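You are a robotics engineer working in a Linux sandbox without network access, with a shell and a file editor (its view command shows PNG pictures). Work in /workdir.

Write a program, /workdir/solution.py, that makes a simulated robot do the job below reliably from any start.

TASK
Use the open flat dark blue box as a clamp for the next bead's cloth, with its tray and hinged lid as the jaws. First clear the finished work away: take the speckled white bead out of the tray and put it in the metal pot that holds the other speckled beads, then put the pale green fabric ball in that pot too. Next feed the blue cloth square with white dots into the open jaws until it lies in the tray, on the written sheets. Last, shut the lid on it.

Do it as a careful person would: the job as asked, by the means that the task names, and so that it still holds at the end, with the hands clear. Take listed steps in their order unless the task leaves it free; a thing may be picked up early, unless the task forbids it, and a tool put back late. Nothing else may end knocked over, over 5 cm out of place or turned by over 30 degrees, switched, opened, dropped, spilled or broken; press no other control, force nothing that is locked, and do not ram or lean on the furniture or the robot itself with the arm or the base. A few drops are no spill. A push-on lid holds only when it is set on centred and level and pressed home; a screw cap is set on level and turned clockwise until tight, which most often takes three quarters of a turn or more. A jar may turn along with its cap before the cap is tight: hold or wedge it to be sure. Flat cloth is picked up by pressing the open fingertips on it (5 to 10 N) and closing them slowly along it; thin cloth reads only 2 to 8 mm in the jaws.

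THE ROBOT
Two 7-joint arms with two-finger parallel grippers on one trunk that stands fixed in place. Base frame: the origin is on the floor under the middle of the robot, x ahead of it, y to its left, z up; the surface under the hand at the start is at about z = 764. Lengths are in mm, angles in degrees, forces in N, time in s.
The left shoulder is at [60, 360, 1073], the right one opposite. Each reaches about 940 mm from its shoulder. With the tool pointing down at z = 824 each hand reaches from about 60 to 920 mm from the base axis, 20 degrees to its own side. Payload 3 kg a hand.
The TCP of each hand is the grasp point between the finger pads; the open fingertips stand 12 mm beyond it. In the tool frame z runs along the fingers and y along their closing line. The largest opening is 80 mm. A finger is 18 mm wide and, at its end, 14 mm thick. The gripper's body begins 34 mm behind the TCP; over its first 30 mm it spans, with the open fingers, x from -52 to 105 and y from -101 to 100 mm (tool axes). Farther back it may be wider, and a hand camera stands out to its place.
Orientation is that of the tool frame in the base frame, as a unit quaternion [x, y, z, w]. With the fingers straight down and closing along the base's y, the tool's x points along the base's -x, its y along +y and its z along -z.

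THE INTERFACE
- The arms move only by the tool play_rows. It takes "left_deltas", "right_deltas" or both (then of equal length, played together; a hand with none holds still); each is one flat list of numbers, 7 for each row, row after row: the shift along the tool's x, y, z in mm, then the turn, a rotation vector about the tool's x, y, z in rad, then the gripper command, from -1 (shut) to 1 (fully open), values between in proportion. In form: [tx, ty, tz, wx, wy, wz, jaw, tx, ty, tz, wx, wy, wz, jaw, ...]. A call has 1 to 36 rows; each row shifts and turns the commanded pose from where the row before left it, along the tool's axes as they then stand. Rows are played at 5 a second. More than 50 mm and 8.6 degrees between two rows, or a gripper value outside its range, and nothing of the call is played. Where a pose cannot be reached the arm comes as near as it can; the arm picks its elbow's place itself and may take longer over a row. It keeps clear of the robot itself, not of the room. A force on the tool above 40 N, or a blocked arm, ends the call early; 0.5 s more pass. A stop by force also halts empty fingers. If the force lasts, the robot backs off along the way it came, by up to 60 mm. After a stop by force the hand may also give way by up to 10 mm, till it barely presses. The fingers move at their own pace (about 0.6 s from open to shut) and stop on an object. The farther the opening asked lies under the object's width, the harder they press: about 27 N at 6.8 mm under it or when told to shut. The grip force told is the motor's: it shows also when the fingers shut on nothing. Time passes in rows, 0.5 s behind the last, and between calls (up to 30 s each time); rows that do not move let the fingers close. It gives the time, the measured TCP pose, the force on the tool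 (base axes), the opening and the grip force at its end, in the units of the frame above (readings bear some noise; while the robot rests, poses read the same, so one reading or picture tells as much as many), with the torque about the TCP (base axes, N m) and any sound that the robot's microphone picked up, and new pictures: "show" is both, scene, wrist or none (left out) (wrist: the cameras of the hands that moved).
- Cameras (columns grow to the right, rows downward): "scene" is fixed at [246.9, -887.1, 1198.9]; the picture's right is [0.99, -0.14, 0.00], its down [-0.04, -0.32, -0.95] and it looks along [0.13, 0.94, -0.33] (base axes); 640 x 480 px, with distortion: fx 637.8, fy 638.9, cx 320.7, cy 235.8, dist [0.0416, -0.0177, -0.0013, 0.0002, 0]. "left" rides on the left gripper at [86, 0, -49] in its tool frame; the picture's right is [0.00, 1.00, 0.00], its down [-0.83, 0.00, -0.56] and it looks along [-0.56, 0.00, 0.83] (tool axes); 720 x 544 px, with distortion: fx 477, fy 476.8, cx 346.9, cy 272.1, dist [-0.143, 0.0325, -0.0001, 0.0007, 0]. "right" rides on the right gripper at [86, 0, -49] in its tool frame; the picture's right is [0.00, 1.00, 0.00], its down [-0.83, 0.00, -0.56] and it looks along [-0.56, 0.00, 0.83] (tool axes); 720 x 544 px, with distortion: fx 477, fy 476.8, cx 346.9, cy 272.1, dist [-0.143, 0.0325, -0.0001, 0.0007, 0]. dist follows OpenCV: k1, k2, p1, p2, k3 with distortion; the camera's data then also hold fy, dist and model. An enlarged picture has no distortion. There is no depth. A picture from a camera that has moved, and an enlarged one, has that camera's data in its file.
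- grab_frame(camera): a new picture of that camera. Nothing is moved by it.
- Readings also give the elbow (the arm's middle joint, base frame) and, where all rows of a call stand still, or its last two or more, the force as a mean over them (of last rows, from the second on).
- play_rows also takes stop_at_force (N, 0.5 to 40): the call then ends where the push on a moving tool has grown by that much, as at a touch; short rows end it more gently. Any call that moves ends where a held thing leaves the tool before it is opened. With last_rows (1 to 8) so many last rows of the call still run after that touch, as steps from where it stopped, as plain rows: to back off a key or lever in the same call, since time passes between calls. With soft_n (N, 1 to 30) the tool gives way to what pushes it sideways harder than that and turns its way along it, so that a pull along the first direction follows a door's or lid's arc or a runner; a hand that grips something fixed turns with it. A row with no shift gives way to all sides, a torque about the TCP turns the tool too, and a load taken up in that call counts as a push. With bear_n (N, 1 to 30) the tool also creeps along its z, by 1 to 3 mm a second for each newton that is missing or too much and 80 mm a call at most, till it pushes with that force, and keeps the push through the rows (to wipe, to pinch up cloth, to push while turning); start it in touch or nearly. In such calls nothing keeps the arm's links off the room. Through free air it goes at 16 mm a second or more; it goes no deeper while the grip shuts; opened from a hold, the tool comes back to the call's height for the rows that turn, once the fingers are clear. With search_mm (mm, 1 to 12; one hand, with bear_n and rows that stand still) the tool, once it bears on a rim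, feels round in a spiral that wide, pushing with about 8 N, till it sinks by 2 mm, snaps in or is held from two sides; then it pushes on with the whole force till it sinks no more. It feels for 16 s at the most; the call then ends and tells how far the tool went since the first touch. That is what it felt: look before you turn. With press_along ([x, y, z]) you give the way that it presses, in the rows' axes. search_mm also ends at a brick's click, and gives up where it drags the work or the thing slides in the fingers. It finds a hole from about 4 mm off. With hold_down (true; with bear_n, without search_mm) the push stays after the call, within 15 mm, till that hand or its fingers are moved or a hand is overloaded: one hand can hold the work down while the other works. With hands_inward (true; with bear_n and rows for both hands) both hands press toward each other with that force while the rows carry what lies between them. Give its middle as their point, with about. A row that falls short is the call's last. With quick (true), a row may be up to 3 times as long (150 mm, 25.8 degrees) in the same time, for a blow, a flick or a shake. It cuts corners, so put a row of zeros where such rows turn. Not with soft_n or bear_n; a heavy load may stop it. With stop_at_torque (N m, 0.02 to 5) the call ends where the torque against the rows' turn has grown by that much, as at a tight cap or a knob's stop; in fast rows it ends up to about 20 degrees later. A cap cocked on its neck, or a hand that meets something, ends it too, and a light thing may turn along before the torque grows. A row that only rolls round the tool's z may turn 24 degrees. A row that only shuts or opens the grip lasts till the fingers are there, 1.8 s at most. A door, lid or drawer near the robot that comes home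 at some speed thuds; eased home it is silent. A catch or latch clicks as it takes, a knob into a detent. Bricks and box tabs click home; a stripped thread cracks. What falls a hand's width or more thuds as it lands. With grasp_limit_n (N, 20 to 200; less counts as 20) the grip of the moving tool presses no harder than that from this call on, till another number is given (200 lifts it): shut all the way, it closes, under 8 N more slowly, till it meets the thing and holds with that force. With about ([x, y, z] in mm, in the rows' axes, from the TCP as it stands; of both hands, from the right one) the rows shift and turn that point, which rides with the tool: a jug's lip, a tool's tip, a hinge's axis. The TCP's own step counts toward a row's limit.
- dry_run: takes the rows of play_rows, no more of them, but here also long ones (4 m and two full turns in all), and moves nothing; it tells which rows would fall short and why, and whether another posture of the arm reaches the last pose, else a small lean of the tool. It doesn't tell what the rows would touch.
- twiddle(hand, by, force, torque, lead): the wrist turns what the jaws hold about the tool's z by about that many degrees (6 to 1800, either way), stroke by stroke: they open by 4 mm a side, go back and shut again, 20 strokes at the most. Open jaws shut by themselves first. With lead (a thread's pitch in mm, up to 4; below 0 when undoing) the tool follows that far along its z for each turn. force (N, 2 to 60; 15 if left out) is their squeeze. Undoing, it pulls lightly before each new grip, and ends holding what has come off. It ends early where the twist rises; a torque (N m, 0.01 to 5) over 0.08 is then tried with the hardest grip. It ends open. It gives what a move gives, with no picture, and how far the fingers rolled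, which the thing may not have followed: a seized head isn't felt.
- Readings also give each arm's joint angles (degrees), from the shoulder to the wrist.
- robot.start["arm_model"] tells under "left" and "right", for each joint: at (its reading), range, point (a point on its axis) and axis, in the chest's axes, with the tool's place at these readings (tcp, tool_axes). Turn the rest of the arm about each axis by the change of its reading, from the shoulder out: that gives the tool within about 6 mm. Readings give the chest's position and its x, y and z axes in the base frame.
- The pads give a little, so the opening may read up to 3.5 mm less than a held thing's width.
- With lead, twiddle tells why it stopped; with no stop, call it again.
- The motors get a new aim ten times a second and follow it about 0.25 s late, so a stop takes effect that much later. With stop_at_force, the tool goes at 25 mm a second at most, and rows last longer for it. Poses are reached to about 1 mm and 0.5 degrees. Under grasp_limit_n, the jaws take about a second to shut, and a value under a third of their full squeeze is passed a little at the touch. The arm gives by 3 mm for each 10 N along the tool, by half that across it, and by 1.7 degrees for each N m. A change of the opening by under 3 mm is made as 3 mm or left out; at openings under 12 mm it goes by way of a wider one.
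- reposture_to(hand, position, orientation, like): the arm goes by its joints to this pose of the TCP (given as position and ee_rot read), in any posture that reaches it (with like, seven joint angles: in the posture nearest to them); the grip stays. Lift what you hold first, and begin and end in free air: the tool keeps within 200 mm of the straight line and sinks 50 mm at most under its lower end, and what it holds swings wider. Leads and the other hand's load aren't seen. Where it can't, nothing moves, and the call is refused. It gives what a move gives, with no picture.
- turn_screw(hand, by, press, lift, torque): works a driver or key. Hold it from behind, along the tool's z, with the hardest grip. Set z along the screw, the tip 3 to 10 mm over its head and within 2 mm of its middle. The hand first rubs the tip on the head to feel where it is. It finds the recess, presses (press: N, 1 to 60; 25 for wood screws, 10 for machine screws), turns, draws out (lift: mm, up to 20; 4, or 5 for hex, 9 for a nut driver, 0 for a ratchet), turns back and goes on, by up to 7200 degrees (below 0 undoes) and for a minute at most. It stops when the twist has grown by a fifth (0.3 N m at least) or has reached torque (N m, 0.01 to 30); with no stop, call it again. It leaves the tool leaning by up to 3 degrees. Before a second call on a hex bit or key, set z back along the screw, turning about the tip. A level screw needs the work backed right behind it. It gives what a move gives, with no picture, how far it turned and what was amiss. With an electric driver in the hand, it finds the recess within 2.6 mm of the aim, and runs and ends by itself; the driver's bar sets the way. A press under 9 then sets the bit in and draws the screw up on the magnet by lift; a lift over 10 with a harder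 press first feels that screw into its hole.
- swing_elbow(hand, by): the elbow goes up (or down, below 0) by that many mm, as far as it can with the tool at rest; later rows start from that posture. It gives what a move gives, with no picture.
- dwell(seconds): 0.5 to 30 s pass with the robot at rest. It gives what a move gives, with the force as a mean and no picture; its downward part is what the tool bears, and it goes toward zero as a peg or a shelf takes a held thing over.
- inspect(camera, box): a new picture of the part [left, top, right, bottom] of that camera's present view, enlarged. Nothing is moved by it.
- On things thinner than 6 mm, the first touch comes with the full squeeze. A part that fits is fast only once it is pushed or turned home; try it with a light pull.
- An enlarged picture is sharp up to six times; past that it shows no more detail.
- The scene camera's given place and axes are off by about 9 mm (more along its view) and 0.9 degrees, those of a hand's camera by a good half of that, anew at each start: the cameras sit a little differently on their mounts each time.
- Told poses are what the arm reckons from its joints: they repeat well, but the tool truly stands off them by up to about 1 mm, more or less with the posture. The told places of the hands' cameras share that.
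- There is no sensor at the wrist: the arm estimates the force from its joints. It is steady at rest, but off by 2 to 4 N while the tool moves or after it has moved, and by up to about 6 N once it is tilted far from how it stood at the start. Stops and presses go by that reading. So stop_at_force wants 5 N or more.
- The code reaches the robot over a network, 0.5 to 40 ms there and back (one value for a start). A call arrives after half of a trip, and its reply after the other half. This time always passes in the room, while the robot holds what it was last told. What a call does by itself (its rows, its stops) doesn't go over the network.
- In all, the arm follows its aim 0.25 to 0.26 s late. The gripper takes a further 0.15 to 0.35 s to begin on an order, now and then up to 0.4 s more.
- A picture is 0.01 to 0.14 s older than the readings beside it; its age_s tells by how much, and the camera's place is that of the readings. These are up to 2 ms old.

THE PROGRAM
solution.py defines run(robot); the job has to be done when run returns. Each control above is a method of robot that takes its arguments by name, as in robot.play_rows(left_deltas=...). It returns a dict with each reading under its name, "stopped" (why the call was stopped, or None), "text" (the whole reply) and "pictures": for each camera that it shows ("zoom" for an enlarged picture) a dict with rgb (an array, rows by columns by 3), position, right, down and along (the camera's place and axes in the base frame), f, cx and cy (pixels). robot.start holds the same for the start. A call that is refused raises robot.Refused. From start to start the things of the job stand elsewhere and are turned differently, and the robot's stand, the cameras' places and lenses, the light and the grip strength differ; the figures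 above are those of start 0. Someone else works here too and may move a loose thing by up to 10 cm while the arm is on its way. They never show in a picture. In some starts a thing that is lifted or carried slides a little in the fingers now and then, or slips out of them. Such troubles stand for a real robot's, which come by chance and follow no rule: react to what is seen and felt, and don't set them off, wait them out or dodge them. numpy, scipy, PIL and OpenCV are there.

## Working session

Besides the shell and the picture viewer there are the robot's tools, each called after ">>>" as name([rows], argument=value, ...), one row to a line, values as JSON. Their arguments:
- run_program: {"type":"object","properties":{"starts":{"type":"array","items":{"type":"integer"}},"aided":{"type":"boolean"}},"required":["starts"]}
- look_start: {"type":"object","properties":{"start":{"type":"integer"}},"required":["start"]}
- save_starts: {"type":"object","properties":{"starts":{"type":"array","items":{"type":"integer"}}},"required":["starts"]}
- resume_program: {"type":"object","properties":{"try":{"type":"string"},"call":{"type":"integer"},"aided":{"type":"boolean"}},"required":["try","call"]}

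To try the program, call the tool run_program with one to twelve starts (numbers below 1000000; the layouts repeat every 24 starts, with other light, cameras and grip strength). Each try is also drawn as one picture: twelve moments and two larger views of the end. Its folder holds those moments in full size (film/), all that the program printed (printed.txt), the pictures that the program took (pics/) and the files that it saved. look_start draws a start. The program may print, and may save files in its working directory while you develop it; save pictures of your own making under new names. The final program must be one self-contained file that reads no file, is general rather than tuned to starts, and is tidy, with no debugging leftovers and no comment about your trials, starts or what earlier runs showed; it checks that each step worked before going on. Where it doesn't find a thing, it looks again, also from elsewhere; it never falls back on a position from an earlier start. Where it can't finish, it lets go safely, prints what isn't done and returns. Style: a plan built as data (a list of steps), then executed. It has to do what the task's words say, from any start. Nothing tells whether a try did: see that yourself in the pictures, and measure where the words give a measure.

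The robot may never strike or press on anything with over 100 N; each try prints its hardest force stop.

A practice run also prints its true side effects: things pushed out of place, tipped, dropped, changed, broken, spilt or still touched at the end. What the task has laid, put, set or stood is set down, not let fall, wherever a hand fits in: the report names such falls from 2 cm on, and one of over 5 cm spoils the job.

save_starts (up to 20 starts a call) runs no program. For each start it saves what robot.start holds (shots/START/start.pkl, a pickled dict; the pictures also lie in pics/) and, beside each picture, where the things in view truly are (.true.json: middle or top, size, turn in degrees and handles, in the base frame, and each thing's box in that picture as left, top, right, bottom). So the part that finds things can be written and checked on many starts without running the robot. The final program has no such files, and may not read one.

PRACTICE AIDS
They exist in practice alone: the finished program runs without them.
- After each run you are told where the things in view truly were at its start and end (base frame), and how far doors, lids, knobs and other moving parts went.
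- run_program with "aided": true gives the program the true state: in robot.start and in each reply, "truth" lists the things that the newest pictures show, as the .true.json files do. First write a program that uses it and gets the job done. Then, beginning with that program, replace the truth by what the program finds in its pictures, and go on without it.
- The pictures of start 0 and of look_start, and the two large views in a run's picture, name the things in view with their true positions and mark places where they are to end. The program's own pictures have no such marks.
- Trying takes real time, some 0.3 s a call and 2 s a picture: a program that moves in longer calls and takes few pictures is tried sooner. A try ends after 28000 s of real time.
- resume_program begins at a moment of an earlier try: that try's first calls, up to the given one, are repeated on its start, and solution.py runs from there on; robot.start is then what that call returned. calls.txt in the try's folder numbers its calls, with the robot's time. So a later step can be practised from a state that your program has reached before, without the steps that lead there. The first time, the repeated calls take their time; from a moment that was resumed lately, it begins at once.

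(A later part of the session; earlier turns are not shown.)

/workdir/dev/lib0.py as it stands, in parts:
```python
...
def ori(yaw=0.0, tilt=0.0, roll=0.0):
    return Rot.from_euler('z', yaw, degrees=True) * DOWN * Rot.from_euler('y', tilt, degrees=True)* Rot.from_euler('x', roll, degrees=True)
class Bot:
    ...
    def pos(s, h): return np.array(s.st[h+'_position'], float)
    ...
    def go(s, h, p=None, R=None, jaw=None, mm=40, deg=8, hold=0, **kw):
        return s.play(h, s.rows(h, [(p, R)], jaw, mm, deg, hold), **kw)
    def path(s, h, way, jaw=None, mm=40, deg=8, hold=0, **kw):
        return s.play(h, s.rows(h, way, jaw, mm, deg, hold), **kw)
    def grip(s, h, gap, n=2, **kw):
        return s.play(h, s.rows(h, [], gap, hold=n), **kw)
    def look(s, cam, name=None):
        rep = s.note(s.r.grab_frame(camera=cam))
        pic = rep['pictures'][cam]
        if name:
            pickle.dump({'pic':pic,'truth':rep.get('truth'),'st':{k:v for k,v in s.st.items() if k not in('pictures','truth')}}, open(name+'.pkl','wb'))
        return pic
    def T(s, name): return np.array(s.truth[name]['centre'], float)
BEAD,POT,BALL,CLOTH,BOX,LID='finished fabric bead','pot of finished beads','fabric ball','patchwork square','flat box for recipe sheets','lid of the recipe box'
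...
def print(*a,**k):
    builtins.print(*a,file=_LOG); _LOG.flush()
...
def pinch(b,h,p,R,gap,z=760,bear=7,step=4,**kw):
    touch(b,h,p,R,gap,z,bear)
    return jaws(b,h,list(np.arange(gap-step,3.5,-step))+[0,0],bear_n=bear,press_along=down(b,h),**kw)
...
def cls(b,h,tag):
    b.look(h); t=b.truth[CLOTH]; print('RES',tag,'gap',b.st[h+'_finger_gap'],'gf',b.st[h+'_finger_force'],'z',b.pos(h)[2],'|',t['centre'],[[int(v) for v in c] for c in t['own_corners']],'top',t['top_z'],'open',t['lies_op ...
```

>>> run_program(starts=[1,3,4,8], aided=true)

```text
start 1: the program ran to its end; ended at 53 s after 35 calls; force stops 0; side effects: none; picture: runs/012_start1/film.png
truly, at the start (base frame, mm): finished fabric bead middle [388.0, 41.0, 777.0], turned -91.0 degrees; pot of finished beads middle [333.0, -426.0, 790.0], turned 64.0 degrees; fabric ball middle [655.0, -69.0, 781.0], turned -90.0 degrees; patchwork square middle [370.0, 290.0, 760.0], its own corners [[311.0, 341.0, 760.0], [319.0, 231.0, 760.0], [429.0, 239.0, 760.0], [421.0, 349.0, 760.0]], 100% lying open; flat box for recipe sheets middle [410.0, 70.0, 766.0], turned -90.0 degrees; lid of the recipe box middle [502.0, 70.0, 837.0], turned to 110.0 degrees (shut 0.0, open 110.0); stray fabric scrap middle [634.0, -109.0, 766.0], its own corners [[628.0, -95.0, 766.0], [627.0, -117.0, 766.0], [639.0, -118.0, 766.0], [640.0, -107.0, 766.0]], 100% lying open; leather thimble middle [666.0, -125.0, 772.0], turned -82.0 degrees; fabric scrap middle [680.0, -176.0, 766.0], its own corners [[677.0, -171.0, 766.0], [675.0, -181.0, 766.0], [682.0, -184.0, 766.0], [685.0, -170.0, 767.0]], 100% lying open; fabric scrap middle [681.0, -169.0, 766.0], its own corners [[677.0, -168.0, 766.0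], [677.0, -172.0, 766.0], [686.0, -169.0, 766.0], [682.0, -165.0, 766.0]], 100% lying open; fabric scrap middle [685.0, -181.0, 766.0], its own corners [[683.0, -177.0, 767.0], [681.0, -185.0, 766.0], [687.0, -186.0, 766.0], [689.0, -177.0, 766.0]], 100% lying open; fabric scrap middle [688.0, -164.0, 766.0], its own corners [[685.0, -160.0, 766.0], [685.0, -169.0, 766.0], [690.0, -168.0, 766.0], [692.0, -159.0, 766.0]], 100% lying open; fabric scrap middle [695.0, -174.0, 766.0], its own corners [[686.0, -169.0, 767.0], [684.0, -178.0, 766.0], [703.0, -179.0, 766.0], [709.0, -170.0, 766.0]], 100% lying open; fabric scrap middle [698.0, -158.0, 766.0], its own corners [[693.0, -157.0, 766.0], [693.0, -162.0, 766.0], [703.0, -162.0, 766.0], [702.0, -152.0, 766.0]], 100% lying open; bail of the pot of finished beads middle [355.0, -381.0, 822.0], turned to -0.0 degrees (shut 0.0, open 165.0); fabric scrap middle [699.0, -166.0, 766.0], its own corners [[690.0, -161.0, 766.0], [687.0, -171.0, 766.0], [710.0, -172.0, 766.0], [710.0, -160.0, 766.0]], 100% lying open
truly, at the end (base frame, mm): finished fabric bead middle [323.0, -439.0, 795.0], turned -119.0 degrees; pot of finished beads middle [333.0, -426.0, 790.0], turned 64.0 degrees; fabric ball middle [655.0, -69.0, 781.0], turned -90.0 degrees; patchwork square middle [371.0, 267.0, 760.0], its own corners [[314.0, 317.0, 760.0], [333.0, 219.0, 760.0], [423.0, 212.0, 760.0], [424.0, 322.0, 760.0]], 100% lying open; flat box for recipe sheets middle [410.0, 70.0, 766.0], turned -90.0 degrees; lid of the recipe box middle [409.0, 70.0, 773.0], turned to -0.0 degrees (shut 0.0, open 110.0); recipe sheet middle [410.0, 70.0, 764.0], its own corners [[351.0, 133.0, 764.0], [354.0, 3.0, 764.0], [469.0, 6.0, 764.0],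 [466.0, 136.0, 764.0]], 100% lying open; recipe sheet middle [410.0, 70.0, 764.0], its own corners [[353.0, 136.0, 764.0], [352.0, 6.0, 764.0], [467.0, 4.0, 764.0], [468.0, 134.0, 764.0]], 100% lying open; stray fabric scrap middle [634.0, -109.0, 766.0], its own corners [[628.0, -95.0, 766.0], [627.0, -117.0, 766.0], [639.0, -118.0, 766.0], [640.0, -107.0, 766.0]], 100% lying open; frosted craft mat middle [685.0, 0.0, 765.0], turned -90.0 degrees; leather thimble middle [666.0, -125.0, 772.0], turned -82.0 degrees; stray fabric scrap middle [710.0, -24.0, 766.0], its own corners [[699.0, -19.0, 766.0], [696.0, -25.0, 766.0], [728.0, -30.0, 766.0], [717.0, -20.0, 766.0]], 100% lying open; thread spool middle [757.0, 19.0, 791.0], turned 134.0 degrees; fabric scrap middle [702.0, -137.0, 766.0], its own corners [[699.0, -130.0, 766.0], [698.0, -142.0, 766.0], [708.0, -140.0, 766.0], [708.0, -140.0, 766.0]], 100% lying open; fabric scrap middle [688.0, -164.0, 766.0], its own corners [[685.0, -160.0, 766.0], [685.0, -169.0, 766.0], [690.0, -168.0, 766.0], [692.0, -159.0, 766.0]], 100% lying open; fabric scrap middle [680.0, -176.0, 766.0], its own corners [[677.0, -171.0, 766.0], [675.0, -181.0, 766.0], [682.0, -184.0, 766.0], [685.0, -170.0, 767.0]], 100% lying open
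truly, parts that move: lid of the recipe box turns from 0 (shut) to 110 (open) degrees: 110 at the start, -0 to 110 on the way, -0 at the end; bail of the pot of finished beads turns from 0 (shut) to 165 (open) degrees: -0 at the start, -0 to -0 on the way, -0 at the end; sewing box lid turns from 0 (shut) to 93 (open) degrees: -0 at the start, -0 to -0 on the way, -0 at the end; third drawer of the notions chest slides from 0 (shut) to 140 (open) mm: 0 at the start, 0 to 0 on the way, 0 at the end; top drawer of the notions chest slides from 0 (shut) to 140 (open) mm: 0 at the start, 0 to 0 on the way, 0 at the end

start 3: the program ran to its end; ended at 51 s after 35 calls; force stops 0; side effects: none; picture: runs/012_start3/film.png
truly, at the start (base frame, mm): finished fabric bead middle [388.0, 41.0, 777.0], turned -91.0 degrees; pot of finished beads middle [330.0, -231.0, 790.0], turned 144.0 degrees; fabric ball middle [655.0, -69.0, 781.0], turned -90.0 degrees; patchwork square middle [370.0, 290.0, 760.0], its own corners [[311.0, 341.0, 760.0], [319.0, 231.0, 760.0], [429.0, 239.0, 760.0], [421.0, 349.0, 760.0]], 100% lying open; flat box for recipe sheets middle [410.0, 70.0, 766.0], turned -90.0 degrees; lid of the recipe box middle [502.0, 70.0, 837.0], turned to 110.0 degrees (shut 0.0, open 110.0); glass-headed pin middle [761.0, 183.0, 809.0], turned -47.0 degrees; glass-headed pin middle [752.0, 166.0, 808.0], turned 4.0 degrees; glass-headed pin middle [779.0, 191.0, 808.0], turned -99.0 degrees; scrap bowl middle [740.0, 355.0, 782.0], turned -90.0 degrees; bail of the small aluminium pot middle [775.0, -256.0, 828.0], turned to -0.0 degrees (shut 0.0, open 165.0); long darning needle middle [762.0, 149.0, 817.0], turned 56.0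 degrees; glass-headed pin middle [793.0, 178.0, 809.0], turned -150.0 degrees; glass-headed pin middle [781.0, 149.0, 809.0], turned 107.0 degrees; threaded needle middle [654.0, -78.0, 787.0], turned 83.0 degrees; glass-headed pin middle [797.0, 159.0, 808.0], turned 159.0 degrees
truly, at the end (base frame, mm): finished fabric bead middle [317.0, -238.0, 796.0], turned -67.0 degrees; pot of finished beads middle [330.0, -231.0, 790.0], turned 144.0 degrees; fabric ball middle [655.0, -69.0, 781.0], turned -90.0 degrees; patchwork square middle [372.0, 268.0, 760.0], its own corners [[312.0, 315.0, 760.0], [334.0, 210.0, 760.0], [421.0, 216.0, 760.0], [422.0, 324.0, 760.0]], 94% lying open; flat box for recipe sheets middle [411.0, 70.0, 766.0], turned -90.0 degrees; lid of the recipe box middle [410.0, 70.0, 773.0], turned to -0.0 degrees (shut 0.0, open 110.0); bail of the pot of finished beads middle [289.0, -201.0, 822.0], turned to -0.0 degrees (shut 0.0, open 165.0); stray fabric scrap middle [634.0, -109.0, 766.0], its own corners [[628.0, -95.0, 766.0], [627.0, -117.0, 766.0], [639.0, -118.0, 766.0], [640.0, -107.0, 766.0]], 100% lying open; frosted craft mat middle [685.0, 0.0, 765.0], turned -90.0 degrees; leather thimble middle [666.0, -125.0, 772.0], turned -82.0 degrees; stray fabric scrap middle [710.0, -24.0, 766.0], its own corners [[699.0, -19.0, 766.0], [696.0, -25.0, 766.0], [728.0, -30.0, 766.0], [717.0, -20.0, 766.0]], 100% lying open; glass-headed pin middle [752.0, 166.0, 808.0], turned 4.0 degrees; thread spool middle [757.0, 19.0, 791.0], turned 134.0 degrees; long darning needle middle [762.0, 149.0, 817.0], turned 56.0 degrees; glass-headed pin middle [761.0, 183.0, 809.0], turned -47.0 degrees
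truly, parts that move: lid of the recipe box turns from 0 (shut) to 110 (open) degrees: 110 at the start, -0 to 110 on the way, -0 at the end; bail of the small aluminium pot turns from 0 (shut) to 165 (open) degrees: -0 at the start, -0 to -0 on the way, -0 at the end; bail of the pot of finished beads turns from 0 (shut) to 165 (open) degrees: -0 at the start, -0 to -0 on the way, -0 at the end; sewing box lid turns from 0 (shut) to 93 (open) degrees: -0 at the start, -0 to -0 on the way, -0 at the end

start 4: the program ran to its end; ended at 55 s after 35 calls; force stops 0; side effects: none; picture: runs/012_start4/film.png
truly, at the start (base frame, mm): finished fabric bead middle [388.0, 41.0, 777.0], turned -91.0 degrees; pot of finished beads middle [306.0, -409.0, 790.0], turned 168.0 degrees; fabric ball middle [655.0, -70.0, 781.0], turned -90.0 degrees; patchwork square middle [370.0, 290.0, 760.0], its own corners [[311.0, 341.0, 760.0], [319.0, 231.0, 760.0], [429.0, 239.0, 760.0], [421.0, 349.0, 760.0]], 100% lying open; flat box for recipe sheets middle [410.0, 70.0, 766.0], turned -90.0 degrees; lid of the recipe box middle [502.0, 70.0, 837.0], turned to 110.0 degrees (shut 0.0, open 110.0); bail of the small aluminium pot middle [775.0, -256.0, 828.0], turned to -0.0 degrees (shut 0.0, open 165.0); small aluminium pot middle [771.0, -205.0, 796.0], turned -85.0 degrees; fabric scrap middle [685.0, -181.0, 766.0], its own corners [[683.0, -177.0, 767.0], [681.0, -185.0, 766.0], [687.0, -186.0, 766.0], [689.0, -177.0, 766.0]], 100% lying open; fabric scrap middle [680.0, -176.0, 766.0], its own corners [[677.0, -171.0, 766.0], [675.0, -181.0, 766.0], [682.0, -184.0, 766.0], [685.0, -170.0, 767.0]], 100% lying open; sewing box lid middle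 [641.0, -381.0, 813.0], turned to -0.0 degrees (shut 0.0, open 93.0); fabric scrap middle [698.0, -186.0, 766.0], its own corners [[692.0, -181.0, 766.0], [699.0, -190.0, 766.0], [702.0, -191.0, 766.0], [700.0, -183.0, 766.0]], 100% lying open; thread cone middle [775.0, -207.0, 787.0], turned -135.0 degrees; fabric scrap middle [681.0, -169.0, 766.0], its own corners [[677.0, -168.0, 766.0], [677.0, -172.0, 766.0], [686.0, -170.0, 766.0], [682.0, -165.0, 766.0]], 100% lying open; fabric scrap middle [699.0, -181.0, 766.0], its own corners [[694.0, -178.0, 766.0], [694.0, -185.0, 766.0], [704.0, -185.0, 766.0], [705.0, -177.0, 766.0]], 100% lying open; fabric scrap middle [695.0, -174.0, 766.0], its own corners [[686.0, -169.0, 767.0], [684.0, -178.0, 766.0], [703.0, -179.0, 766.0], [709.0, -170.0, 766.0]], 100% lying open
truly, at the end (base frame, mm): finished fabric bead middle [322.0, -415.0, 796.0], turned -101.0 degrees; pot of finished beads middle [306.0, -409.0, 790.0], turned 168.0 degrees; fabric ball middle [655.0, -70.0, 781.0], turned -90.0 degrees; patchwork square middle [370.0, 268.0, 760.0], its own corners [[311.0, 315.0, 760.0], [321.0, 227.0, 760.0], [424.0, 215.0, 760.0], [420.0, 325.0, 760.0]], 96% lying open; flat box for recipe sheets middle [410.0, 70.0, 766.0], turned -90.0 degrees; lid of the recipe box middle [409.0, 70.0, 773.0], turned to -0.0 degrees (shut 0.0, open 110.0); recipe sheet middle [410.0, 70.0, 764.0], its own corners [[351.0, 134.0, 764.0], [354.0, 4.0, 764.0], [469.0, 6.0, 764.0], [466.0, 136.0, 764.0]], 100% lying open; recipe sheet middle [410.0, 70.0, 764.0], its own corners [[354.0, 136.0, 764.0], [351.0, 6.0, 764.0], [466.0, 4.0, 764.0], [469.0, 134.0, 764.0]], 100% lying open; stray fabric scrap middle [634.0, -109.0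, 766.0], its own corners [[628.0, -95.0, 766.0], [627.0, -117.0, 766.0], [639.0, -118.0, 766.0], [640.0, -107.0, 766.0]], 100% lying open; frosted craft mat middle [685.0, 0.0, 765.0], turned -90.0 degrees; leather thimble middle [666.0, -125.0, 772.0], turned -82.0 degrees; stray fabric scrap middle [710.0, -24.0, 766.0], its own corners [[699.0, -19.0, 766.0], [696.0, -25.0, 766.0], [728.0, -30.0, 766.0], [717.0, -21.0, 766.0]], 100% lying open; thread spool middle [757.0, 19.0, 791.0], turned 134.0 degrees; fabric scrap middle [702.0, -137.0, 766.0], its own corners [[698.0, -130.0, 766.0], [698.0, -142.0, 766.0], [708.0, -140.0, 766.0], [708.0, -140.0, 766.0]], 100% lying open; fabric scrap middle [707.0, -136.0, 766.0], its own corners [[703.0, -133.0, 766.0], [706.0, -140.0, 766.0], [712.0, -139.0, 767.0], [709.0, -134.0, 766.0]], 100% lying open; long darning needle middle [762.0, 149.0, 817.0], turned 56.0 degrees
truly, parts that move: lid of the recipe box turns from 0 (shut) to 110 (open) degrees: 110 at the start, -0 to 110 on the way, -0 at the end; bail of the small aluminium pot turns from 0 (shut) to 165 (open) degrees: -0 at the start, -0 to -0 on the way, -0 at the end; sewing box lid turns from 0 (shut) to 93 (open) degrees: -0 at the start, -0 to -0 on the way, -0 at the end; bail of the pot of finished beads turns from 0 (shut) to 165 (open) degrees: -0 at the start, -0 to -0 on the way, -0 at the end; third drawer of the notions chest slides from 0 (shut) to 140 (open) mm: 0 at the start, 0 to 0 on the way, 0 at the end; top drawer of the notions chest slides from 0 (shut) to 140 (open) mm: 0 at the start, 0 to 0 on the way, 0 at the end

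start 8: the program ran to its end; ended at 55 s after 35 calls; force stops 0; side effects: none; picture: runs/012_start8/film.png
truly, at the start (base frame, mm): finished fabric bead middle [388.0, 41.0, 777.0], turned -91.0 degrees; pot of finished beads middle [335.0, -367.0, 790.0], turned -29.0 degrees; fabric ball middle [655.0, -69.0, 781.0], turned -90.0 degrees; patchwork square middle [370.0, 290.0, 760.0], its own corners [[311.0, 341.0, 760.0], [319.0, 231.0, 760.0], [429.0, 239.0, 760.0], [421.0, 349.0, 760.0]], 100% lying open; flat box for recipe sheets middle [410.0, 70.0, 766.0], turned -90.0 degrees; lid of the recipe box middle [502.0, 70.0, 837.0], turned to 110.0 degrees (shut 0.0, open 110.0); bail of the small aluminium pot middle [775.0, -256.0, 828.0], turned to -0.0 degrees (shut 0.0, open 165.0); sewing box lid middle [642.0, -381.0, 813.0], turned to -0.0 degrees (shut 0.0, open 93.0); small aluminium pot middle [771.0, -205.0, 796.0], turned -85.0 degrees; thread cone middle [775.0, -207.0, 787.0], turned -135.0 degrees; fabric scrap middle [685.0, -181.0, 766.0], its own corners [[683.0, -177.0, 767.0], [681.0, -185.0, 766.0], [687.0, -186.0, 766.0], [689.0, -177.0, 766.0]], 100% lying open; fabric scrap middle [680.0, -176.0, 766.0], its own corners [[677.0, -171.0, 766.0], [675.0, -181.0, 766.0], [682.0, -184.0, 766.0], [685.0, -170.0, 767.0]], 100% lying open; fabric scrap middle [698.0, -186.0, 766.0], its own corners [[692.0, -181.0, 766.0], [699.0, -190.0, 766.0], [702.0, -191.0, 766.0], [700.0, -183.0, 766.0]], 100% lying open; fabric scrap middle [699.0, -181.0, 766.0], its own corners [[694.0, -178.0, 766.0], [694.0, -185.0, 766.0], [704.0, -185.0, 766.0], [705.0, -177.0, 766.0]], 100% lying open; fabric scrap middle [681.0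, -169.0, 766.0], its own corners [[677.0, -168.0, 766.0], [677.0, -172.0, 766.0], [686.0, -169.0, 766.0], [682.0, -165.0, 766.0]], 100% lying open; fabric scrap middle [695.0, -174.0, 766.0], its own corners [[686.0, -169.0, 767.0], [684.0, -178.0, 766.0], [703.0, -179.0, 766.0], [709.0, -170.0, 766.0]], 100% lying open
truly, at the end (base frame, mm): finished fabric bead middle [319.0, -372.0, 795.0], turned -132.0 degrees; pot of finished beads middle [335.0, -367.0, 790.0], turned -29.0 degrees; fabric ball middle [655.0, -69.0, 781.0], turned -90.0 degrees; patchwork square middle [371.0, 267.0, 760.0], its own corners [[313.0, 316.0, 760.0], [332.0, 210.0, 760.0], [420.0, 214.0, 760.0], [423.0, 322.0, 760.0]], 96% lying open; flat box for recipe sheets middle [410.0, 70.0, 766.0], turned -90.0 degrees; lid of the recipe box middle [409.0, 70.0, 773.0], turned to -0.0 degrees (shut 0.0, open 110.0); recipe sheet middle [410.0, 70.0, 764.0], its own corners [[351.0, 134.0, 764.0], [354.0, 4.0, 764.0], [469.0, 6.0, 764.0], [466.0, 136.0, 764.0]], 100% lying open; recipe sheet middle [410.0, 70.0, 764.0], its own corners [[354.0, 136.0, 764.0], [351.0, 6.0, 764.0], [466.0, 4.0, 764.0], [469.0, 134.0, 764.0]], 100% lying open; stray fabric scrap middle [634.0, -109.0, 766.0], its own corners [[628.0, -95.0, 766.0], [627.0, -117.0, 766.0], [639.0, -118.0, 766.0], [640.0, -107.0, 766.0]], 100% lying open; frosted craft mat middle [685.0, 0.0, 765.0], turned -90.0 degrees; leather thimble middle [666.0, -125.0, 772.0], turned -82.0 degrees; stray fabric scrap middle [710.0, -24.0, 766.0], its own corners [[699.0, -19.0, 766.0], [696.0, -25.0, 766.0], [728.0, -30.0, 766.0], [717.0, -20.0, 766.0]], 100% lying open; finished fabric bead middle [325.0, -340.0, 777.0], turned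 -129.0 degrees; finished fabric bead middle [353.0, -345.0, 777.0], turned -129.0 degrees; thread spool middle [757.0, 19.0, 791.0], turned 134.0 degrees; fabric scrap middle [680.0, -176.0, 766.0], its own corners [[677.0, -171.0, 766.0], [675.0, -181.0, 766.0], [682.0, -184.0, 766.0], [685.0, -170.0, 767.0]], 100% lying open
truly, parts that move: lid of the recipe box turns from 0 (shut) to 110 (open) degrees: 110 at the start, -0 to 110 on the way, -0 at the end; bail of the small aluminium pot turns from 0 (shut) to 165 (open) degrees: -0 at the start, -0 to -0 on the way, -0 at the end; sewing box lid turns from 0 (shut) to 93 (open) degrees: -0 at the start, -0 to -0 on the way, -0 at the end; bail of the pot of finished beads turns from 0 (shut) to 165 (open) degrees: -0 at the start, -0 to -0 on the way, -0 at the end; third drawer of the notions chest slides from 0 (shut) to 140 (open) mm: 0 at the start, 0 to 0 on the way, 0 at the end; top drawer of the notions chest slides from 0 (shut) to 140 (open) mm: 0 at the start, 0 to 0 on the way, 0 at the end; second drawer of the notions chest slides from 0 (shut) to 140 (open) mm: 0 at the start, 0 to 0 on the way, 0 at the end
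```

```bash
cd /workdir && for k in 1 3 4 8; do echo == $k; grep RES runs/012_start$k/log.txt; grep -h 'stop=[^N]' runs/012_start$k/log.txt | sed 's/.*stop=//' | cut -c1-100 | sort | uniq -c; done
```

```text
== 1
RES lift gap 0.0 gf 28.7 z 788.9 | [371.0, 267.0, 760.0] [[314, 317, 760], [333, 219, 760], [423, 212, 760], [424, 322, 760]] top 760.0 open 1.0
RES lid 55 55.3 box [410.0, 70.0, 766.0] -90.0 F [-0.5, 2.1, -1.9]
RES lid opened 45.5 box [410.0, 70.0, 766.0] -90.0 F [-0.6, 2.1, -2.2]
RES lid 8 10.3 box [410.0, 70.0, 766.0] -90.0 F [0.7, 2.2, -0.4]
RES lid out -0.0 box [410.0, 70.0, 766.0] -90.0 F [1.7, 1.4, 0.3]
RES lid end -0.0 box [410.0, 70.0, 766.0] -90.0 F [1.1, -0.3, -0.4]
      1 stopped in row 6 (right hand): the force on the tool changed by as much as was asked; the commanded 
      1 stopped in row 7 (right hand): the force on the tool changed by as much as was asked; the commanded 
== 3
RES lift gap 0.0 gf 22.5 z 788.5 | [372.0, 268.0, 760.0] [[312, 315, 760], [334, 210, 760], [421, 216, 760], [422, 324, 760]] top 760.0 open 0.94
RES lid 55 55.1 box [410.0, 70.0, 766.0] -90.0 F [-2.7, 1.5, -0.8]
RES lid opened 45.2 box [410.0, 70.0, 766.0] -90.0 F [-2.8, 1.8, -0.5]
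RES lid 8 9.5 box [411.0, 70.0, 766.0] -90.0 F [-0.3, 1.9, -0.7]
RES lid out -0.0 box [411.0, 70.0, 766.0] -90.0 F [-1.9, 0.6, -1.8]
RES lid end -0.0 box [411.0, 70.0, 766.0] -90.0 F [-0.3, 2.0, -2.4]
      2 stopped in row 7 (right hand): the force on the tool changed by as much as was asked; the commanded 
== 4
RES lift gap 0.0 gf 25.7 z 789.3 | [370.0, 268.0, 760.0] [[311, 315, 760], [321, 227, 760], [424, 215, 760], [420, 325, 760]] top 760.0 open 0.96
RES lid 55 55.2 box [410.0, 70.0, 766.0] -90.0 F [0.2, 1.2, 0.0]
RES lid opened 45.3 box [410.0, 70.0, 766.0] -90.0 F [0.2, 1.1, 0.0]
RES lid 8 10.3 box [410.0, 70.0, 766.0] -90.0 F [-0.8, -0.2, 0.3]
RES lid out -0.0 box [410.0, 70.0, 766.0] -90.0 F [-0.4, 1.2, 0.4]
RES lid end -0.0 box [410.0, 70.0, 766.0] -90.0 F [0.5, -0.2, 0.3]
      1 stopped in row 6 (right hand): the force on the tool changed by as much as was asked; the commanded 
      1 stopped in row 7 (right hand): the force on the tool changed by as much as was asked; the commanded 
== 8
RES lift gap 0.0 gf 25.1 z 787.9 | [371.0, 267.0, 760.0] [[313, 316, 760], [332, 210, 760], [420, 214, 760], [423, 322, 760]] top 760.0 open 0.96
RES lid 55 55.2 box [410.0, 70.0, 766.0] -90.0 F [-0.7, 1.7, 2.0]
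RES lid opened 45.1 box [410.0, 70.0, 766.0] -90.0 F [-0.8, 1.6, 2.3]
RES lid 8 10.0 box [410.0, 70.0, 766.0] -90.0 F [0.8, 1.2, 1.4]
RES lid out -0.0 box [410.0, 70.0, 766.0] -90.0 F [0.5, 2.3, 0.8]
RES lid end -0.0 box [410.0, 70.0, 766.0] -90.0 F [1.4, 1.0, -0.8]
      1 stopped in row 6 (right hand): the force on the tool changed by as much as was asked; the commanded 
      1 stopped in row 7 (right hand): the force on the tool changed by as much as was asked; the commanded 
```

```bash
cd /workdir && cat > dev/e11.py <<'E'
import os
def run(robot):
    b = Bot(robot); c=b.T(CLOTH); box=b.T(BOX); Y=box[1]
    seed=int(abs(robot.start['pictures']['scene']['position'][0])*1000); rng=np.random.default_rng(seed)
    print('CWD',os.getcwd(),robot.start['left_position'])
    b.go('left',[350,600,1100],ori())
    h='right'
    b.path(h,[([380,Y,1000],ori(4)),([c[0],c[1]-55,900],ori(4))])
    steps=list(rng.permutation([6,12,80,80]))
    for n,(i,j) in enumerate([(1,2),(0,1),(3,0),(2,3)]):
        b.look(h); t=b.truth[CLOTH]; C=np.array(t['own_corners'])[:,:2]
        m=(C[i]+C[j])/2; e=C[j]-C[i]; e/=np.linalg.norm(e); inw=np.array([-e[1],e[0]])
        if inw@(np.array(t['centre'][:2])-m)<0: inw=-inw
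        yaw=np.degrees(np.arctan2(inw[1],inw[0]))-90; yaw=(yaw+45)%180-45
        d=rng.choice([24,32]); bear=float(rng.choice([4,9])); step=steps[n]; g=d+rng.choice([8,36])
        R=ori(yaw); p=m+inw*(d-g/2)
        b.go(h,[p[0],p[1],800],R,jaw=g)
        pinch(b,h,p,R,g,bear=bear,step=step,grasp_limit_n=200)
        q=b.pos(h)
        b.go(h,[q[0],q[1],793],mm=5); cls(b,h,f'edge{n} d={d} g={g} bear={bear} step={step} was={t["lies_open"]}')
        b.path(h,[([*(q[:2]-inw*10),793],None),([*(q[:2]-inw*20),779],None)],mm=10); b.grip(h,20)
        b.go(h,[q[0],q[1],860])
    b.go(h,[300,Y+200,900],ori(0,20)); b.look(h)
E
cat dev/lib0.py dev/lib1.py dev/e11.py > solution.py
```

```text
(no output)
```

>>> run_program(starts=[3,27,51,75,99,123], aided=true)

```text
start 3: the program ran to its end; ended at 75 s after 48 calls; force stops 0; side effects: none; picture: runs/013_start3/film.png
truly, at the start (base frame, mm): finished fabric bead middle [388.0, 41.0, 777.0], turned -91.0 degrees; pot of finished beads middle [330.0, -231.0, 790.0], turned 144.0 degrees; fabric ball middle [655.0, -69.0, 781.0], turned -90.0 degrees; patchwork square middle [370.0, 290.0, 760.0], its own corners [[311.0, 341.0, 760.0], [319.0, 231.0, 760.0], [429.0, 239.0, 760.0], [421.0, 349.0, 760.0]], 100% lying open; flat box for recipe sheets middle [410.0, 70.0, 766.0], turned -90.0 degrees; lid of the recipe box middle [502.0, 70.0, 837.0], turned to 110.0 degrees (shut 0.0, open 110.0); glass-headed pin middle [761.0, 183.0, 809.0], turned -47.0 degrees; glass-headed pin middle [752.0, 166.0, 808.0], turned 4.0 degrees; glass-headed pin middle [779.0, 191.0, 808.0], turned -99.0 degrees; scrap bowl middle [740.0, 355.0, 782.0], turned -90.0 degrees; bail of the small aluminium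 pot middle [775.0, -256.0, 828.0], turned to -0.0 degrees (shut 0.0, open 165.0); long darning needle middle [762.0, 149.0, 817.0], turned 56.0 degrees; glass-headed pin middle [793.0, 178.0, 809.0], turned -150.0 degrees; glass-headed pin middle [781.0, 149.0, 809.0], turned 107.0 degrees; threaded needle middle [654.0, -78.0, 787.0], turned 83.0 degrees; glass-headed pin middle [797.0, 159.0, 808.0], turned 159.0 degrees
truly, at the end (base frame, mm): finished fabric bead middle [388.0, 41.0, 777.0], turned -91.0 degrees; pot of finished beads middle [330.0, -231.0, 790.0], turned 144.0 degrees; fabric ball middle [655.0, -69.0, 781.0], turned -90.0 degrees; patchwork square middle [389.0, 306.0, 761.0], its own corners [[362.0, 364.0, 760.0], [337.0, 270.0, 760.0], [430.0, 265.0, 760.0], [444.0, 327.0, 760.0]], 58% lying open; flat box for recipe sheets middle [410.0, 70.0, 766.0], turned -90.0 degrees; lid of the recipe box middle [502.0, 70.0, 837.0], turned to 110.0 degrees (shut 0.0, open 110.0); recipe sheet middle [410.0, 70.0, 764.0], its own corners [[351.0, 134.0, 764.0], [354.0, 4.0, 764.0], [469.0, 6.0, 764.0], [466.0, 136.0, 764.0]], 100% lying open; recipe sheet middle [410.0, 70.0, 764.0], its own corners [[354.0, 136.0, 764.0], [351.0, 6.0, 764.0], [466.0, 4.0, 764.0], [469.0, 134.0, 764.0]], 100% lying open
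truly, parts that move: lid of the recipe box turns from 0 (shut) to 110 (open) degrees: 110 at the start, 110 to 110 on the way, 110 at the end; bail of the small aluminium pot turns from 0 (shut) to 165 (open) degrees: -0 at the start, -0 to -0 on the way, -0 at the end; craft scale tare button slides from 0 (shut) to 2 (open) mm: -0 at the start, -0 to -0 on the way, -0 at the end

start 27: the program ran to its end; ended at 74 s after 48 calls; force stops 0; side effects: none; picture: runs/013_start27/film.png
truly, at the start (base frame, mm): finished fabric bead middle [388.0, 41.0, 777.0], turned -91.0 degrees; pot of finished beads middle [330.0, -231.0, 790.0], turned 144.0 degrees; fabric ball middle [655.0, -69.0, 781.0], turned -90.0 degrees; patchwork square middle [370.0, 290.0, 760.0], its own corners [[311.0, 341.0, 760.0], [319.0, 231.0, 760.0], [429.0, 239.0, 760.0], [421.0, 349.0, 760.0]], 100% lying open; flat box for recipe sheets middle [410.0, 70.0, 766.0], turned -90.0 degrees; lid of the recipe box middle [502.0, 70.0, 837.0], turned to 110.0 degrees (shut 0.0, open 110.0); bail of the small aluminium pot middle [775.0, -256.0, 828.0], turned to -0.0 degrees (shut 0.0, open 165.0); threaded needle middle [654.0, -78.0, 787.0], turned 83.0 degrees; leather thimble middle [666.0, -125.0, 772.0], turned -82.0 degrees; glass-headed pin middle [761.0, 183.0, 809.0], turned -47.0 degrees; small aluminium pot middle [771.0, -205.0, 796.0], turned -85.0 degrees; glass-headed pin middle [752.0, 166.0, 808.0], turned 4.0 degrees; fabric scrap middle [681.0, -169.0, 766.0], its own corners [[677.0, -168.0, 766.0], [677.0, -172.0, 766.0], [686.0, -169.0, 766.0], [682.0, -165.0, 766.0]], 100% lying open; fabric scrap middle [688.0, -164.0, 766.0], its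 own corners [[685.0, -160.0, 766.0], [685.0, -169.0, 766.0], [690.0, -168.0, 766.0], [692.0, -159.0, 766.0]], 100% lying open; fabric scrap middle [680.0, -176.0, 766.0], its own corners [[677.0, -171.0, 766.0], [675.0, -181.0, 766.0], [682.0, -184.0, 766.0], [685.0, -170.0, 767.0]], 100% lying open; fabric scrap middle [698.0, -158.0, 766.0], its own corners [[693.0, -157.0, 766.0], [693.0, -162.0, 766.0], [703.0, -162.0, 766.0], [702.0, -152.0, 766.0]], 100% lying open
truly, at the end (base frame, mm): finished fabric bead middle [388.0, 41.0, 777.0], turned -91.0 degrees; pot of finished beads middle [330.0, -231.0, 790.0], turned 144.0 degrees; fabric ball middle [655.0, -69.0, 781.0], turned -90.0 degrees; patchwork square middle [338.0, 262.0, 762.0], its own corners [[314.0, 314.0, 760.0], [291.0, 219.0, 760.0], [390.0, 235.0, 760.0], [380.0, 303.0, 760.0]], 52% lying open; flat box for recipe sheets middle [410.0, 70.0, 766.0], turned -90.0 degrees; lid of the recipe box middle [502.0, 70.0, 837.0], turned to 110.0 degrees (shut 0.0, open 110.0); recipe sheet middle [410.0, 70.0, 764.0], its own corners [[351.0, 134.0, 764.0], [354.0, 4.0, 764.0], [469.0, 6.0, 764.0], [466.0, 136.0, 764.0]], 100% lying open; recipe sheet middle [410.0, 70.0, 764.0], its own corners [[354.0, 136.0, 764.0], [351.0, 6.0, 764.0], [466.0, 4.0, 764.0], [469.0, 134.0, 764.0]], 100% lying open
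truly, parts that move: lid of the recipe box turns from 0 (shut) to 110 (open) degrees: 110 at the start, 110 to 110 on the way, 110 at the end; bail of the small aluminium pot turns from 0 (shut) to 165 (open) degrees: -0 at the start, -0 to -0 on the way, -0 at the end; bail of the pot of finished beads turns from 0 (shut) to 165 (open) degrees: -0 at the start, -0 to -0 on the way, -0 at the end; craft scale tare button slides from 0 (shut) to 2 (open) mm: -0 at the start, -0 to -0 on the way, -0 at the end

start 51: the program ran to its end; ended at 75 s after 48 calls; force stops 0; side effects: none; picture: runs/013_start51/film.png
truly, at the start (base frame, mm): finished fabric bead middle [388.0, 41.0, 777.0], turned -91.0 degrees; pot of finished beads middle [330.0, -231.0, 790.0], turned 144.0 degrees; fabric ball middle [655.0, -69.0, 781.0], turned -90.0 degrees; patchwork square middle [370.0, 290.0, 760.0], its own corners [[311.0, 341.0, 760.0], [319.0, 231.0, 760.0], [429.0, 239.0, 760.0], [421.0, 349.0, 760.0]], 100% lying open; flat box for recipe sheets middle [410.0, 70.0, 766.0], turned -90.0 degrees; lid of the recipe box middle [502.0, 70.0, 837.0], turned to 110.0 degrees (shut 0.0, open 110.0); threaded needle middle [654.0, -78.0, 787.0], turned 83.0 degrees; leather thimble middle [666.0, -125.0, 772.0], turned -82.0 degrees; stray fabric scrap middle [634.0, -109.0, 766.0], its own corners [[628.0, -95.0, 766.0], [627.0, -117.0, 766.0], [639.0, -118.0, 766.0], [640.0, -107.0, 766.0]], 100% lying open; fabric scrap middle [681.0, -169.0, 766.0], its own corners [[677.0, -168.0, 766.0], [677.0, -172.0, 766.0], [686.0, -169.0, 766.0], [682.0, -165.0, 766.0]], 100% lying open; fabric scrap middle [680.0, -176.0, 766.0], its own corners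 [[677.0, -171.0, 766.0], [675.0, -181.0, 766.0], [682.0, -184.0, 766.0], [685.0, -170.0, 767.0]], 100% lying open; fabric scrap middle [688.0, -164.0, 766.0], its own corners [[685.0, -160.0, 766.0], [685.0, -169.0, 766.0], [690.0, -168.0, 766.0], [692.0, -159.0, 766.0]], 100% lying open; bail of the small aluminium pot middle [775.0, -256.0, 828.0], turned to -0.0 degrees (shut 0.0, open 165.0); fabric scrap middle [685.0, -181.0, 766.0], its own corners [[683.0, -177.0, 767.0], [681.0, -185.0, 766.0], [687.0, -186.0, 766.0], [689.0, -177.0, 766.0]], 100% lying open; fabric scrap middle [698.0, -158.0, 766.0], its own corners [[693.0, -157.0, 766.0], [693.0, -162.0, 766.0], [703.0, -162.0, 766.0], [702.0, -152.0, 766.0]], 100% lying open; fabric scrap middle [695.0, -174.0, 766.0], its own corners [[686.0, -169.0, 767.0], [684.0, -178.0, 766.0], [703.0, -179.0, 766.0], [709.0, -170.0, 766.0]], 100% lying open
truly, at the end (base frame, mm): finished fabric bead middle [388.0, 41.0, 777.0], turned -91.0 degrees; pot of finished beads middle [330.0, -231.0, 790.0], turned 144.0 degrees; fabric ball middle [655.0, -69.0, 781.0], turned -90.0 degrees; patchwork square middle [386.0, 287.0, 761.0], its own corners [[354.0, 342.0, 760.0], [347.0, 244.0, 765.0], [426.0, 243.0, 770.0], [435.0, 319.0, 760.0]], 53% lying open; flat box for recipe sheets middle [410.0, 70.0, 766.0], turned -90.0 degrees; lid of the recipe box middle [502.0, 70.0, 837.0], turned to 110.0 degrees (shut 0.0, open 110.0); recipe sheet middle [410.0, 70.0, 764.0], its own corners [[351.0, 134.0, 764.0], [354.0, 4.0, 764.0], [469.0, 6.0, 764.0], [466.0, 136.0, 764.0]], 100% lying open; recipe sheet middle [410.0, 70.0, 764.0], its own corners [[354.0, 136.0, 764.0], [351.0, 6.0, 764.0], [466.0, 4.0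, 764.0], [469.0, 134.0, 764.0]], 100% lying open
truly, parts that move: lid of the recipe box turns from 0 (shut) to 110 (open) degrees: 110 at the start, 110 to 110 on the way, 110 at the end; bail of the small aluminium pot turns from 0 (shut) to 165 (open) degrees: -0 at the start, -0 to -0 on the way, -0 at the end; bail of the pot of finished beads turns from 0 (shut) to 165 (open) degrees: -0 at the start, -0 to -0 on the way, -0 at the end; craft scale tare button slides from 0 (shut) to 2 (open) mm: -0 at the start, -0 to -0 on the way, -0 at the end

start 75: the program ran to its end; ended at 65 s after 48 calls; force stops 0; side effects: none; picture: runs/013_start75/film.png
truly, at the start (base frame, mm): finished fabric bead middle [388.0, 41.0, 777.0], turned -91.0 degrees; pot of finished beads middle [330.0, -231.0, 790.0], turned 144.0 degrees; fabric ball middle [655.0, -70.0, 781.0], turned -90.0 degrees; patchwork square middle [370.0, 290.0, 760.0], its own corners [[311.0, 341.0, 760.0], [319.0, 231.0, 760.0], [429.0, 239.0, 760.0], [421.0, 349.0, 760.0]], 100% lying open; flat box for recipe sheets middle [410.0, 70.0, 766.0], turned -90.0 degrees; lid of the recipe box middle [502.0, 70.0, 837.0], turned to 110.0 degrees (shut 0.0, open 110.0); scrap bowl middle [740.0, 355.0, 782.0], turned -90.0 degrees; sewing box lid middle [641.0, -381.0, 813.0], turned to -0.0 degrees (shut 0.0, open 93.0); finished fabric bead middle [705.0, 477.0, 773.0], turned -90.0 degrees; bail of the small aluminium pot middle [775.0, -256.0, 828.0], turned to -0.0 degrees (shut 0.0, open 165.0); glass-headed pin middle [761.0, 183.0, 809.0], turned -47.0 degrees; glass-headed pin middle [752.0, 166.0, 808.0], turned 4.0 degrees; top drawer of the notions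 chest middle [681.0, -560.0, 945.0], slid to 0.0 (shut 0.0, open 140.0); glass-headed pin middle [779.0, 191.0, 808.0], turned -99.0 degrees; craft scale tare button middle [674.0, 580.0, 779.0], slid to -0.0 (shut 0.0, open 2.0); long darning needle middle [762.0, 149.0, 817.0], turned 56.0 degrees
truly, at the end (base frame, mm): pot of finished beads middle [330.0, -231.0, 790.0], turned 144.0 degrees; fabric ball middle [655.0, -70.0, 781.0], turned -90.0 degrees; patchwork square middle [392.0, 325.0, 761.0], its own corners [[348.0, 373.0, 760.0], [352.0, 278.0, 760.0], [445.0, 295.0, 760.0], [434.0, 367.0, 760.0]], 57% lying open; flat box for recipe sheets middle [410.0, 70.0, 766.0], turned -90.0 degrees; lid of the recipe box middle [502.0, 70.0, 837.0], turned to 110.0 degrees (shut 0.0, open 110.0); recipe sheet middle [410.0, 70.0, 764.0], its own corners [[351.0, 134.0, 764.0], [354.0, 4.0, 764.0], [469.0, 6.0, 764.0], [466.0, 136.0, 764.0]], 100% lying open; recipe sheet middle [410.0, 70.0, 764.0], its own corners [[354.0, 136.0, 764.0], [351.0, 6.0, 764.0], [466.0, 4.0, 764.0], [469.0, 134.0, 764.0]], 100% lying open
truly, parts that move: lid of the recipe box turns from 0 (shut) to 110 (open) degrees: 110 at the start, 110 to 110 on the way, 110 at the end; sewing box lid turns from 0 (shut) to 93 (open) degrees: -0 at the start, -0 to -0 on the way, -0 at the end; bail of the small aluminium pot turns from 0 (shut) to 165 (open) degrees: -0 at the start, -0 to -0 on the way, -0 at the end; top drawer of the notions chest slides from 0 (shut) to 140 (open) mm: 0 at the start, 0 to 0 on the way, 0 at the end; craft scale tare button slides from 0 (shut) to 2 (open) mm: -0 at the start, -0 to -0 on the way, -0 at the end

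start 99: the program ran to its end; ended at 71 s after 48 calls; force stops 0; side effects: none; picture: runs/013_start99/film.png
truly, at the start (base frame, mm): finished fabric bead middle [388.0, 41.0, 777.0], turned -91.0 degrees; pot of finished beads middle [330.0, -231.0, 790.0], turned 144.0 degrees; fabric ball middle [655.0, -70.0, 781.0], turned -90.0 degrees; patchwork square middle [370.0, 290.0, 760.0], its own corners [[311.0, 341.0, 760.0], [319.0, 231.0, 760.0], [429.0, 239.0, 760.0], [421.0, 349.0, 760.0]], 100% lying open; flat box for recipe sheets middle [410.0, 70.0, 766.0], turned -90.0 degrees; lid of the recipe box middle [502.0, 70.0, 837.0], turned to 110.0 degrees (shut 0.0, open 110.0); bail of the small aluminium pot middle [775.0, -256.0, 828.0], turned to -0.0 degrees (shut 0.0, open 165.0); threaded needle middle [654.0, -78.0, 787.0], turned 83.0 degrees; leather thimble middle [666.0, -125.0, 772.0], turned -82.0 degrees; fabric scrap middle [680.0, -176.0, 766.0], its own corners [[677.0, -171.0, 766.0], [675.0, -181.0, 766.0], [682.0, -184.0, 766.0], [685.0, -170.0, 767.0]], 100% lying open; fabric scrap middle [681.0, -169.0, 766.0], its own corners [[677.0, -168.0, 766.0], [677.0, -172.0, 766.0], [686.0, -170.0, 766.0], [682.0, -165.0, 766.0]], 100% lying open; fabric scrap middle [685.0, -181.0, 766.0], its own corners [[683.0, -177.0, 767.0], [681.0, -185.0, 766.0], [687.0, -186.0, 766.0], [689.0, -177.0, 766.0]], 100% lying open; fabric scrap middle [688.0, -164.0, 766.0], its own corners [[685.0, -160.0, 766.0], [685.0, -169.0, 766.0], [690.0, -168.0, 766.0], [692.0, -159.0, 766.0]], 100% lying open; fabric scrap middle [695.0, -174.0, 766.0], its own corners [[686.0, -169.0, 767.0], [684.0, -178.0, 766.0], [703.0,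 -179.0, 766.0], [709.0, -170.0, 766.0]], 100% lying open; fabric scrap middle [698.0, -186.0, 766.0], its own corners [[692.0, -181.0, 766.0], [699.0, -190.0, 766.0], [702.0, -191.0, 766.0], [700.0, -183.0, 766.0]], 100% lying open; fabric scrap middle [699.0, -181.0, 766.0], its own corners [[694.0, -178.0, 766.0], [694.0, -185.0, 766.0], [704.0, -185.0, 766.0], [705.0, -177.0, 766.0]], 100% lying open
truly, at the end (base frame, mm): finished fabric bead middle [388.0, 41.0, 777.0], turned -91.0 degrees; pot of finished beads middle [330.0, -231.0, 790.0], turned 144.0 degrees; fabric ball middle [655.0, -70.0, 781.0], turned -90.0 degrees; patchwork square middle [380.0, 276.0, 762.0], its own corners [[356.0, 324.0, 770.0], [338.0, 232.0, 760.0], [436.0, 252.0, 760.0], [417.0, 319.0, 760.0]], 51% lying open; flat box for recipe sheets middle [410.0, 70.0, 766.0], turned -90.0 degrees; lid of the recipe box middle [502.0, 70.0, 837.0], turned to 110.0 degrees (shut 0.0, open 110.0); recipe sheet middle [410.0, 70.0, 764.0], its own corners [[351.0, 134.0, 764.0], [354.0, 4.0, 764.0], [469.0, 6.0, 764.0], [466.0, 136.0, 764.0]], 100% lying open; recipe sheet middle [410.0, 70.0, 764.0], its own corners [[354.0, 136.0, 764.0], [351.0, 6.0, 764.0], [466.0, 4.0, 764.0], [469.0, 134.0, 764.0]], 100% lying open
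truly, parts that move: lid of the recipe box turns from 0 (shut) to 110 (open) degrees: 110 at the start, 110 to 110 on the way, 110 at the end; bail of the small aluminium pot turns from 0 (shut) to 165 (open) degrees: -0 at the start, -0 to -0 on the way, -0 at the end; bail of the pot of finished beads turns from 0 (shut) to 165 (open) degrees: -0 at the start, -0 to -0 on the way, -0 at the end; craft scale tare button slides from 0 (shut) to 2 (open) mm: -0 at the start, -0 to -0 on the way, -0 at the end

start 123: the program ran to its end; ended at 73 s after 48 calls; force stops 0; side effects: none; picture: runs/013_start123/film.png
truly, at the start (base frame, mm): finished fabric bead middle [388.0, 41.0, 777.0], turned -91.0 degrees; pot of finished beads middle [330.0, -231.0, 790.0], turned 144.0 degrees; fabric ball middle [655.0, -70.0, 781.0], turned -90.0 degrees; patchwork square middle [370.0, 290.0, 760.0], its own corners [[311.0, 341.0, 760.0], [319.0, 231.0, 760.0], [429.0, 239.0, 760.0], [421.0, 349.0, 760.0]], 100% lying open; flat box for recipe sheets middle [410.0, 70.0, 766.0], turned -90.0 degrees; lid of the recipe box middle [502.0, 70.0, 837.0], turned to 110.0 degrees (shut 0.0, open 110.0); bail of the pot of finished beads middle [289.0, -201.0, 822.0], turned to -0.0 degrees (shut 0.0, open 165.0); scrap bowl middle [740.0, 355.0, 782.0], turned -90.0 degrees; stray fabric scrap middle [634.0, -109.0, 766.0], its own corners [[628.0, -95.0, 766.0], [627.0, -117.0, 766.0], [639.0, -118.0, 766.0], [640.0, -107.0, 766.0]], 100% lying open; leather thimble middle [666.0, -125.0, 772.0], turned -82.0 degrees; glass-headed pin middle [761.0, 183.0, 809.0], turned -47.0 degrees; finished fabric bead middle [705.0, 477.0, 773.0],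 turned -90.0 degrees; glass-headed pin middle [752.0, 166.0, 808.0], turned 4.0 degrees; glass-headed pin middle [779.0, 191.0, 808.0], turned -99.0 degrees; fabric scrap middle [680.0, -176.0, 766.0], its own corners [[677.0, -171.0, 766.0], [675.0, -181.0, 766.0], [682.0, -184.0, 766.0], [685.0, -170.0, 767.0]], 100% lying open; sewing box lid middle [641.0, -381.0, 813.0], turned to -0.0 degrees (shut 0.0, open 93.0)
truly, at the end (base frame, mm): finished fabric bead middle [388.0, 41.0, 777.0], turned -91.0 degrees; pot of finished beads middle [330.0, -231.0, 790.0], turned 144.0 degrees; fabric ball middle [655.0, -70.0, 781.0], turned -90.0 degrees; patchwork square middle [381.0, 305.0, 762.0], its own corners [[362.0, 352.0, 760.0], [344.0, 266.0, 760.0], [423.0, 275.0, 760.0], [419.0, 337.0, 760.0]], 38% lying open; flat box for recipe sheets middle [410.0, 70.0, 766.0], turned -90.0 degrees; lid of the recipe box middle [502.0, 70.0, 837.0], turned to 110.0 degrees (shut 0.0, open 110.0); recipe sheet middle [410.0, 70.0, 764.0], its own corners [[351.0, 134.0, 764.0], [354.0, 4.0, 764.0], [469.0, 6.0, 764.0], [466.0, 136.0, 764.0]], 100% lying open; recipe sheet middle [410.0, 70.0, 764.0], its own corners [[354.0, 136.0, 764.0], [351.0, 6.0, 764.0], [466.0, 4.0, 764.0], [469.0, 134.0, 764.0]], 100% lying open
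truly, parts that move: lid of the recipe box turns from 0 (shut) to 110 (open) degrees: 110 at the start, 110 to 110 on the way, 110 at the end; bail of the pot of finished beads turns from 0 (shut) to 165 (open) degrees: -0 at the start, -0 to -0 on the way, -0 at the end; sewing box lid turns from 0 (shut) to 93 (open) degrees: -0 at the start, -0 to -0 on the way, -0 at the end; craft scale tare button slides from 0 (shut) to 2 (open) mm: -0 at the start, -0 to -0 on the way, -0 at the end
```

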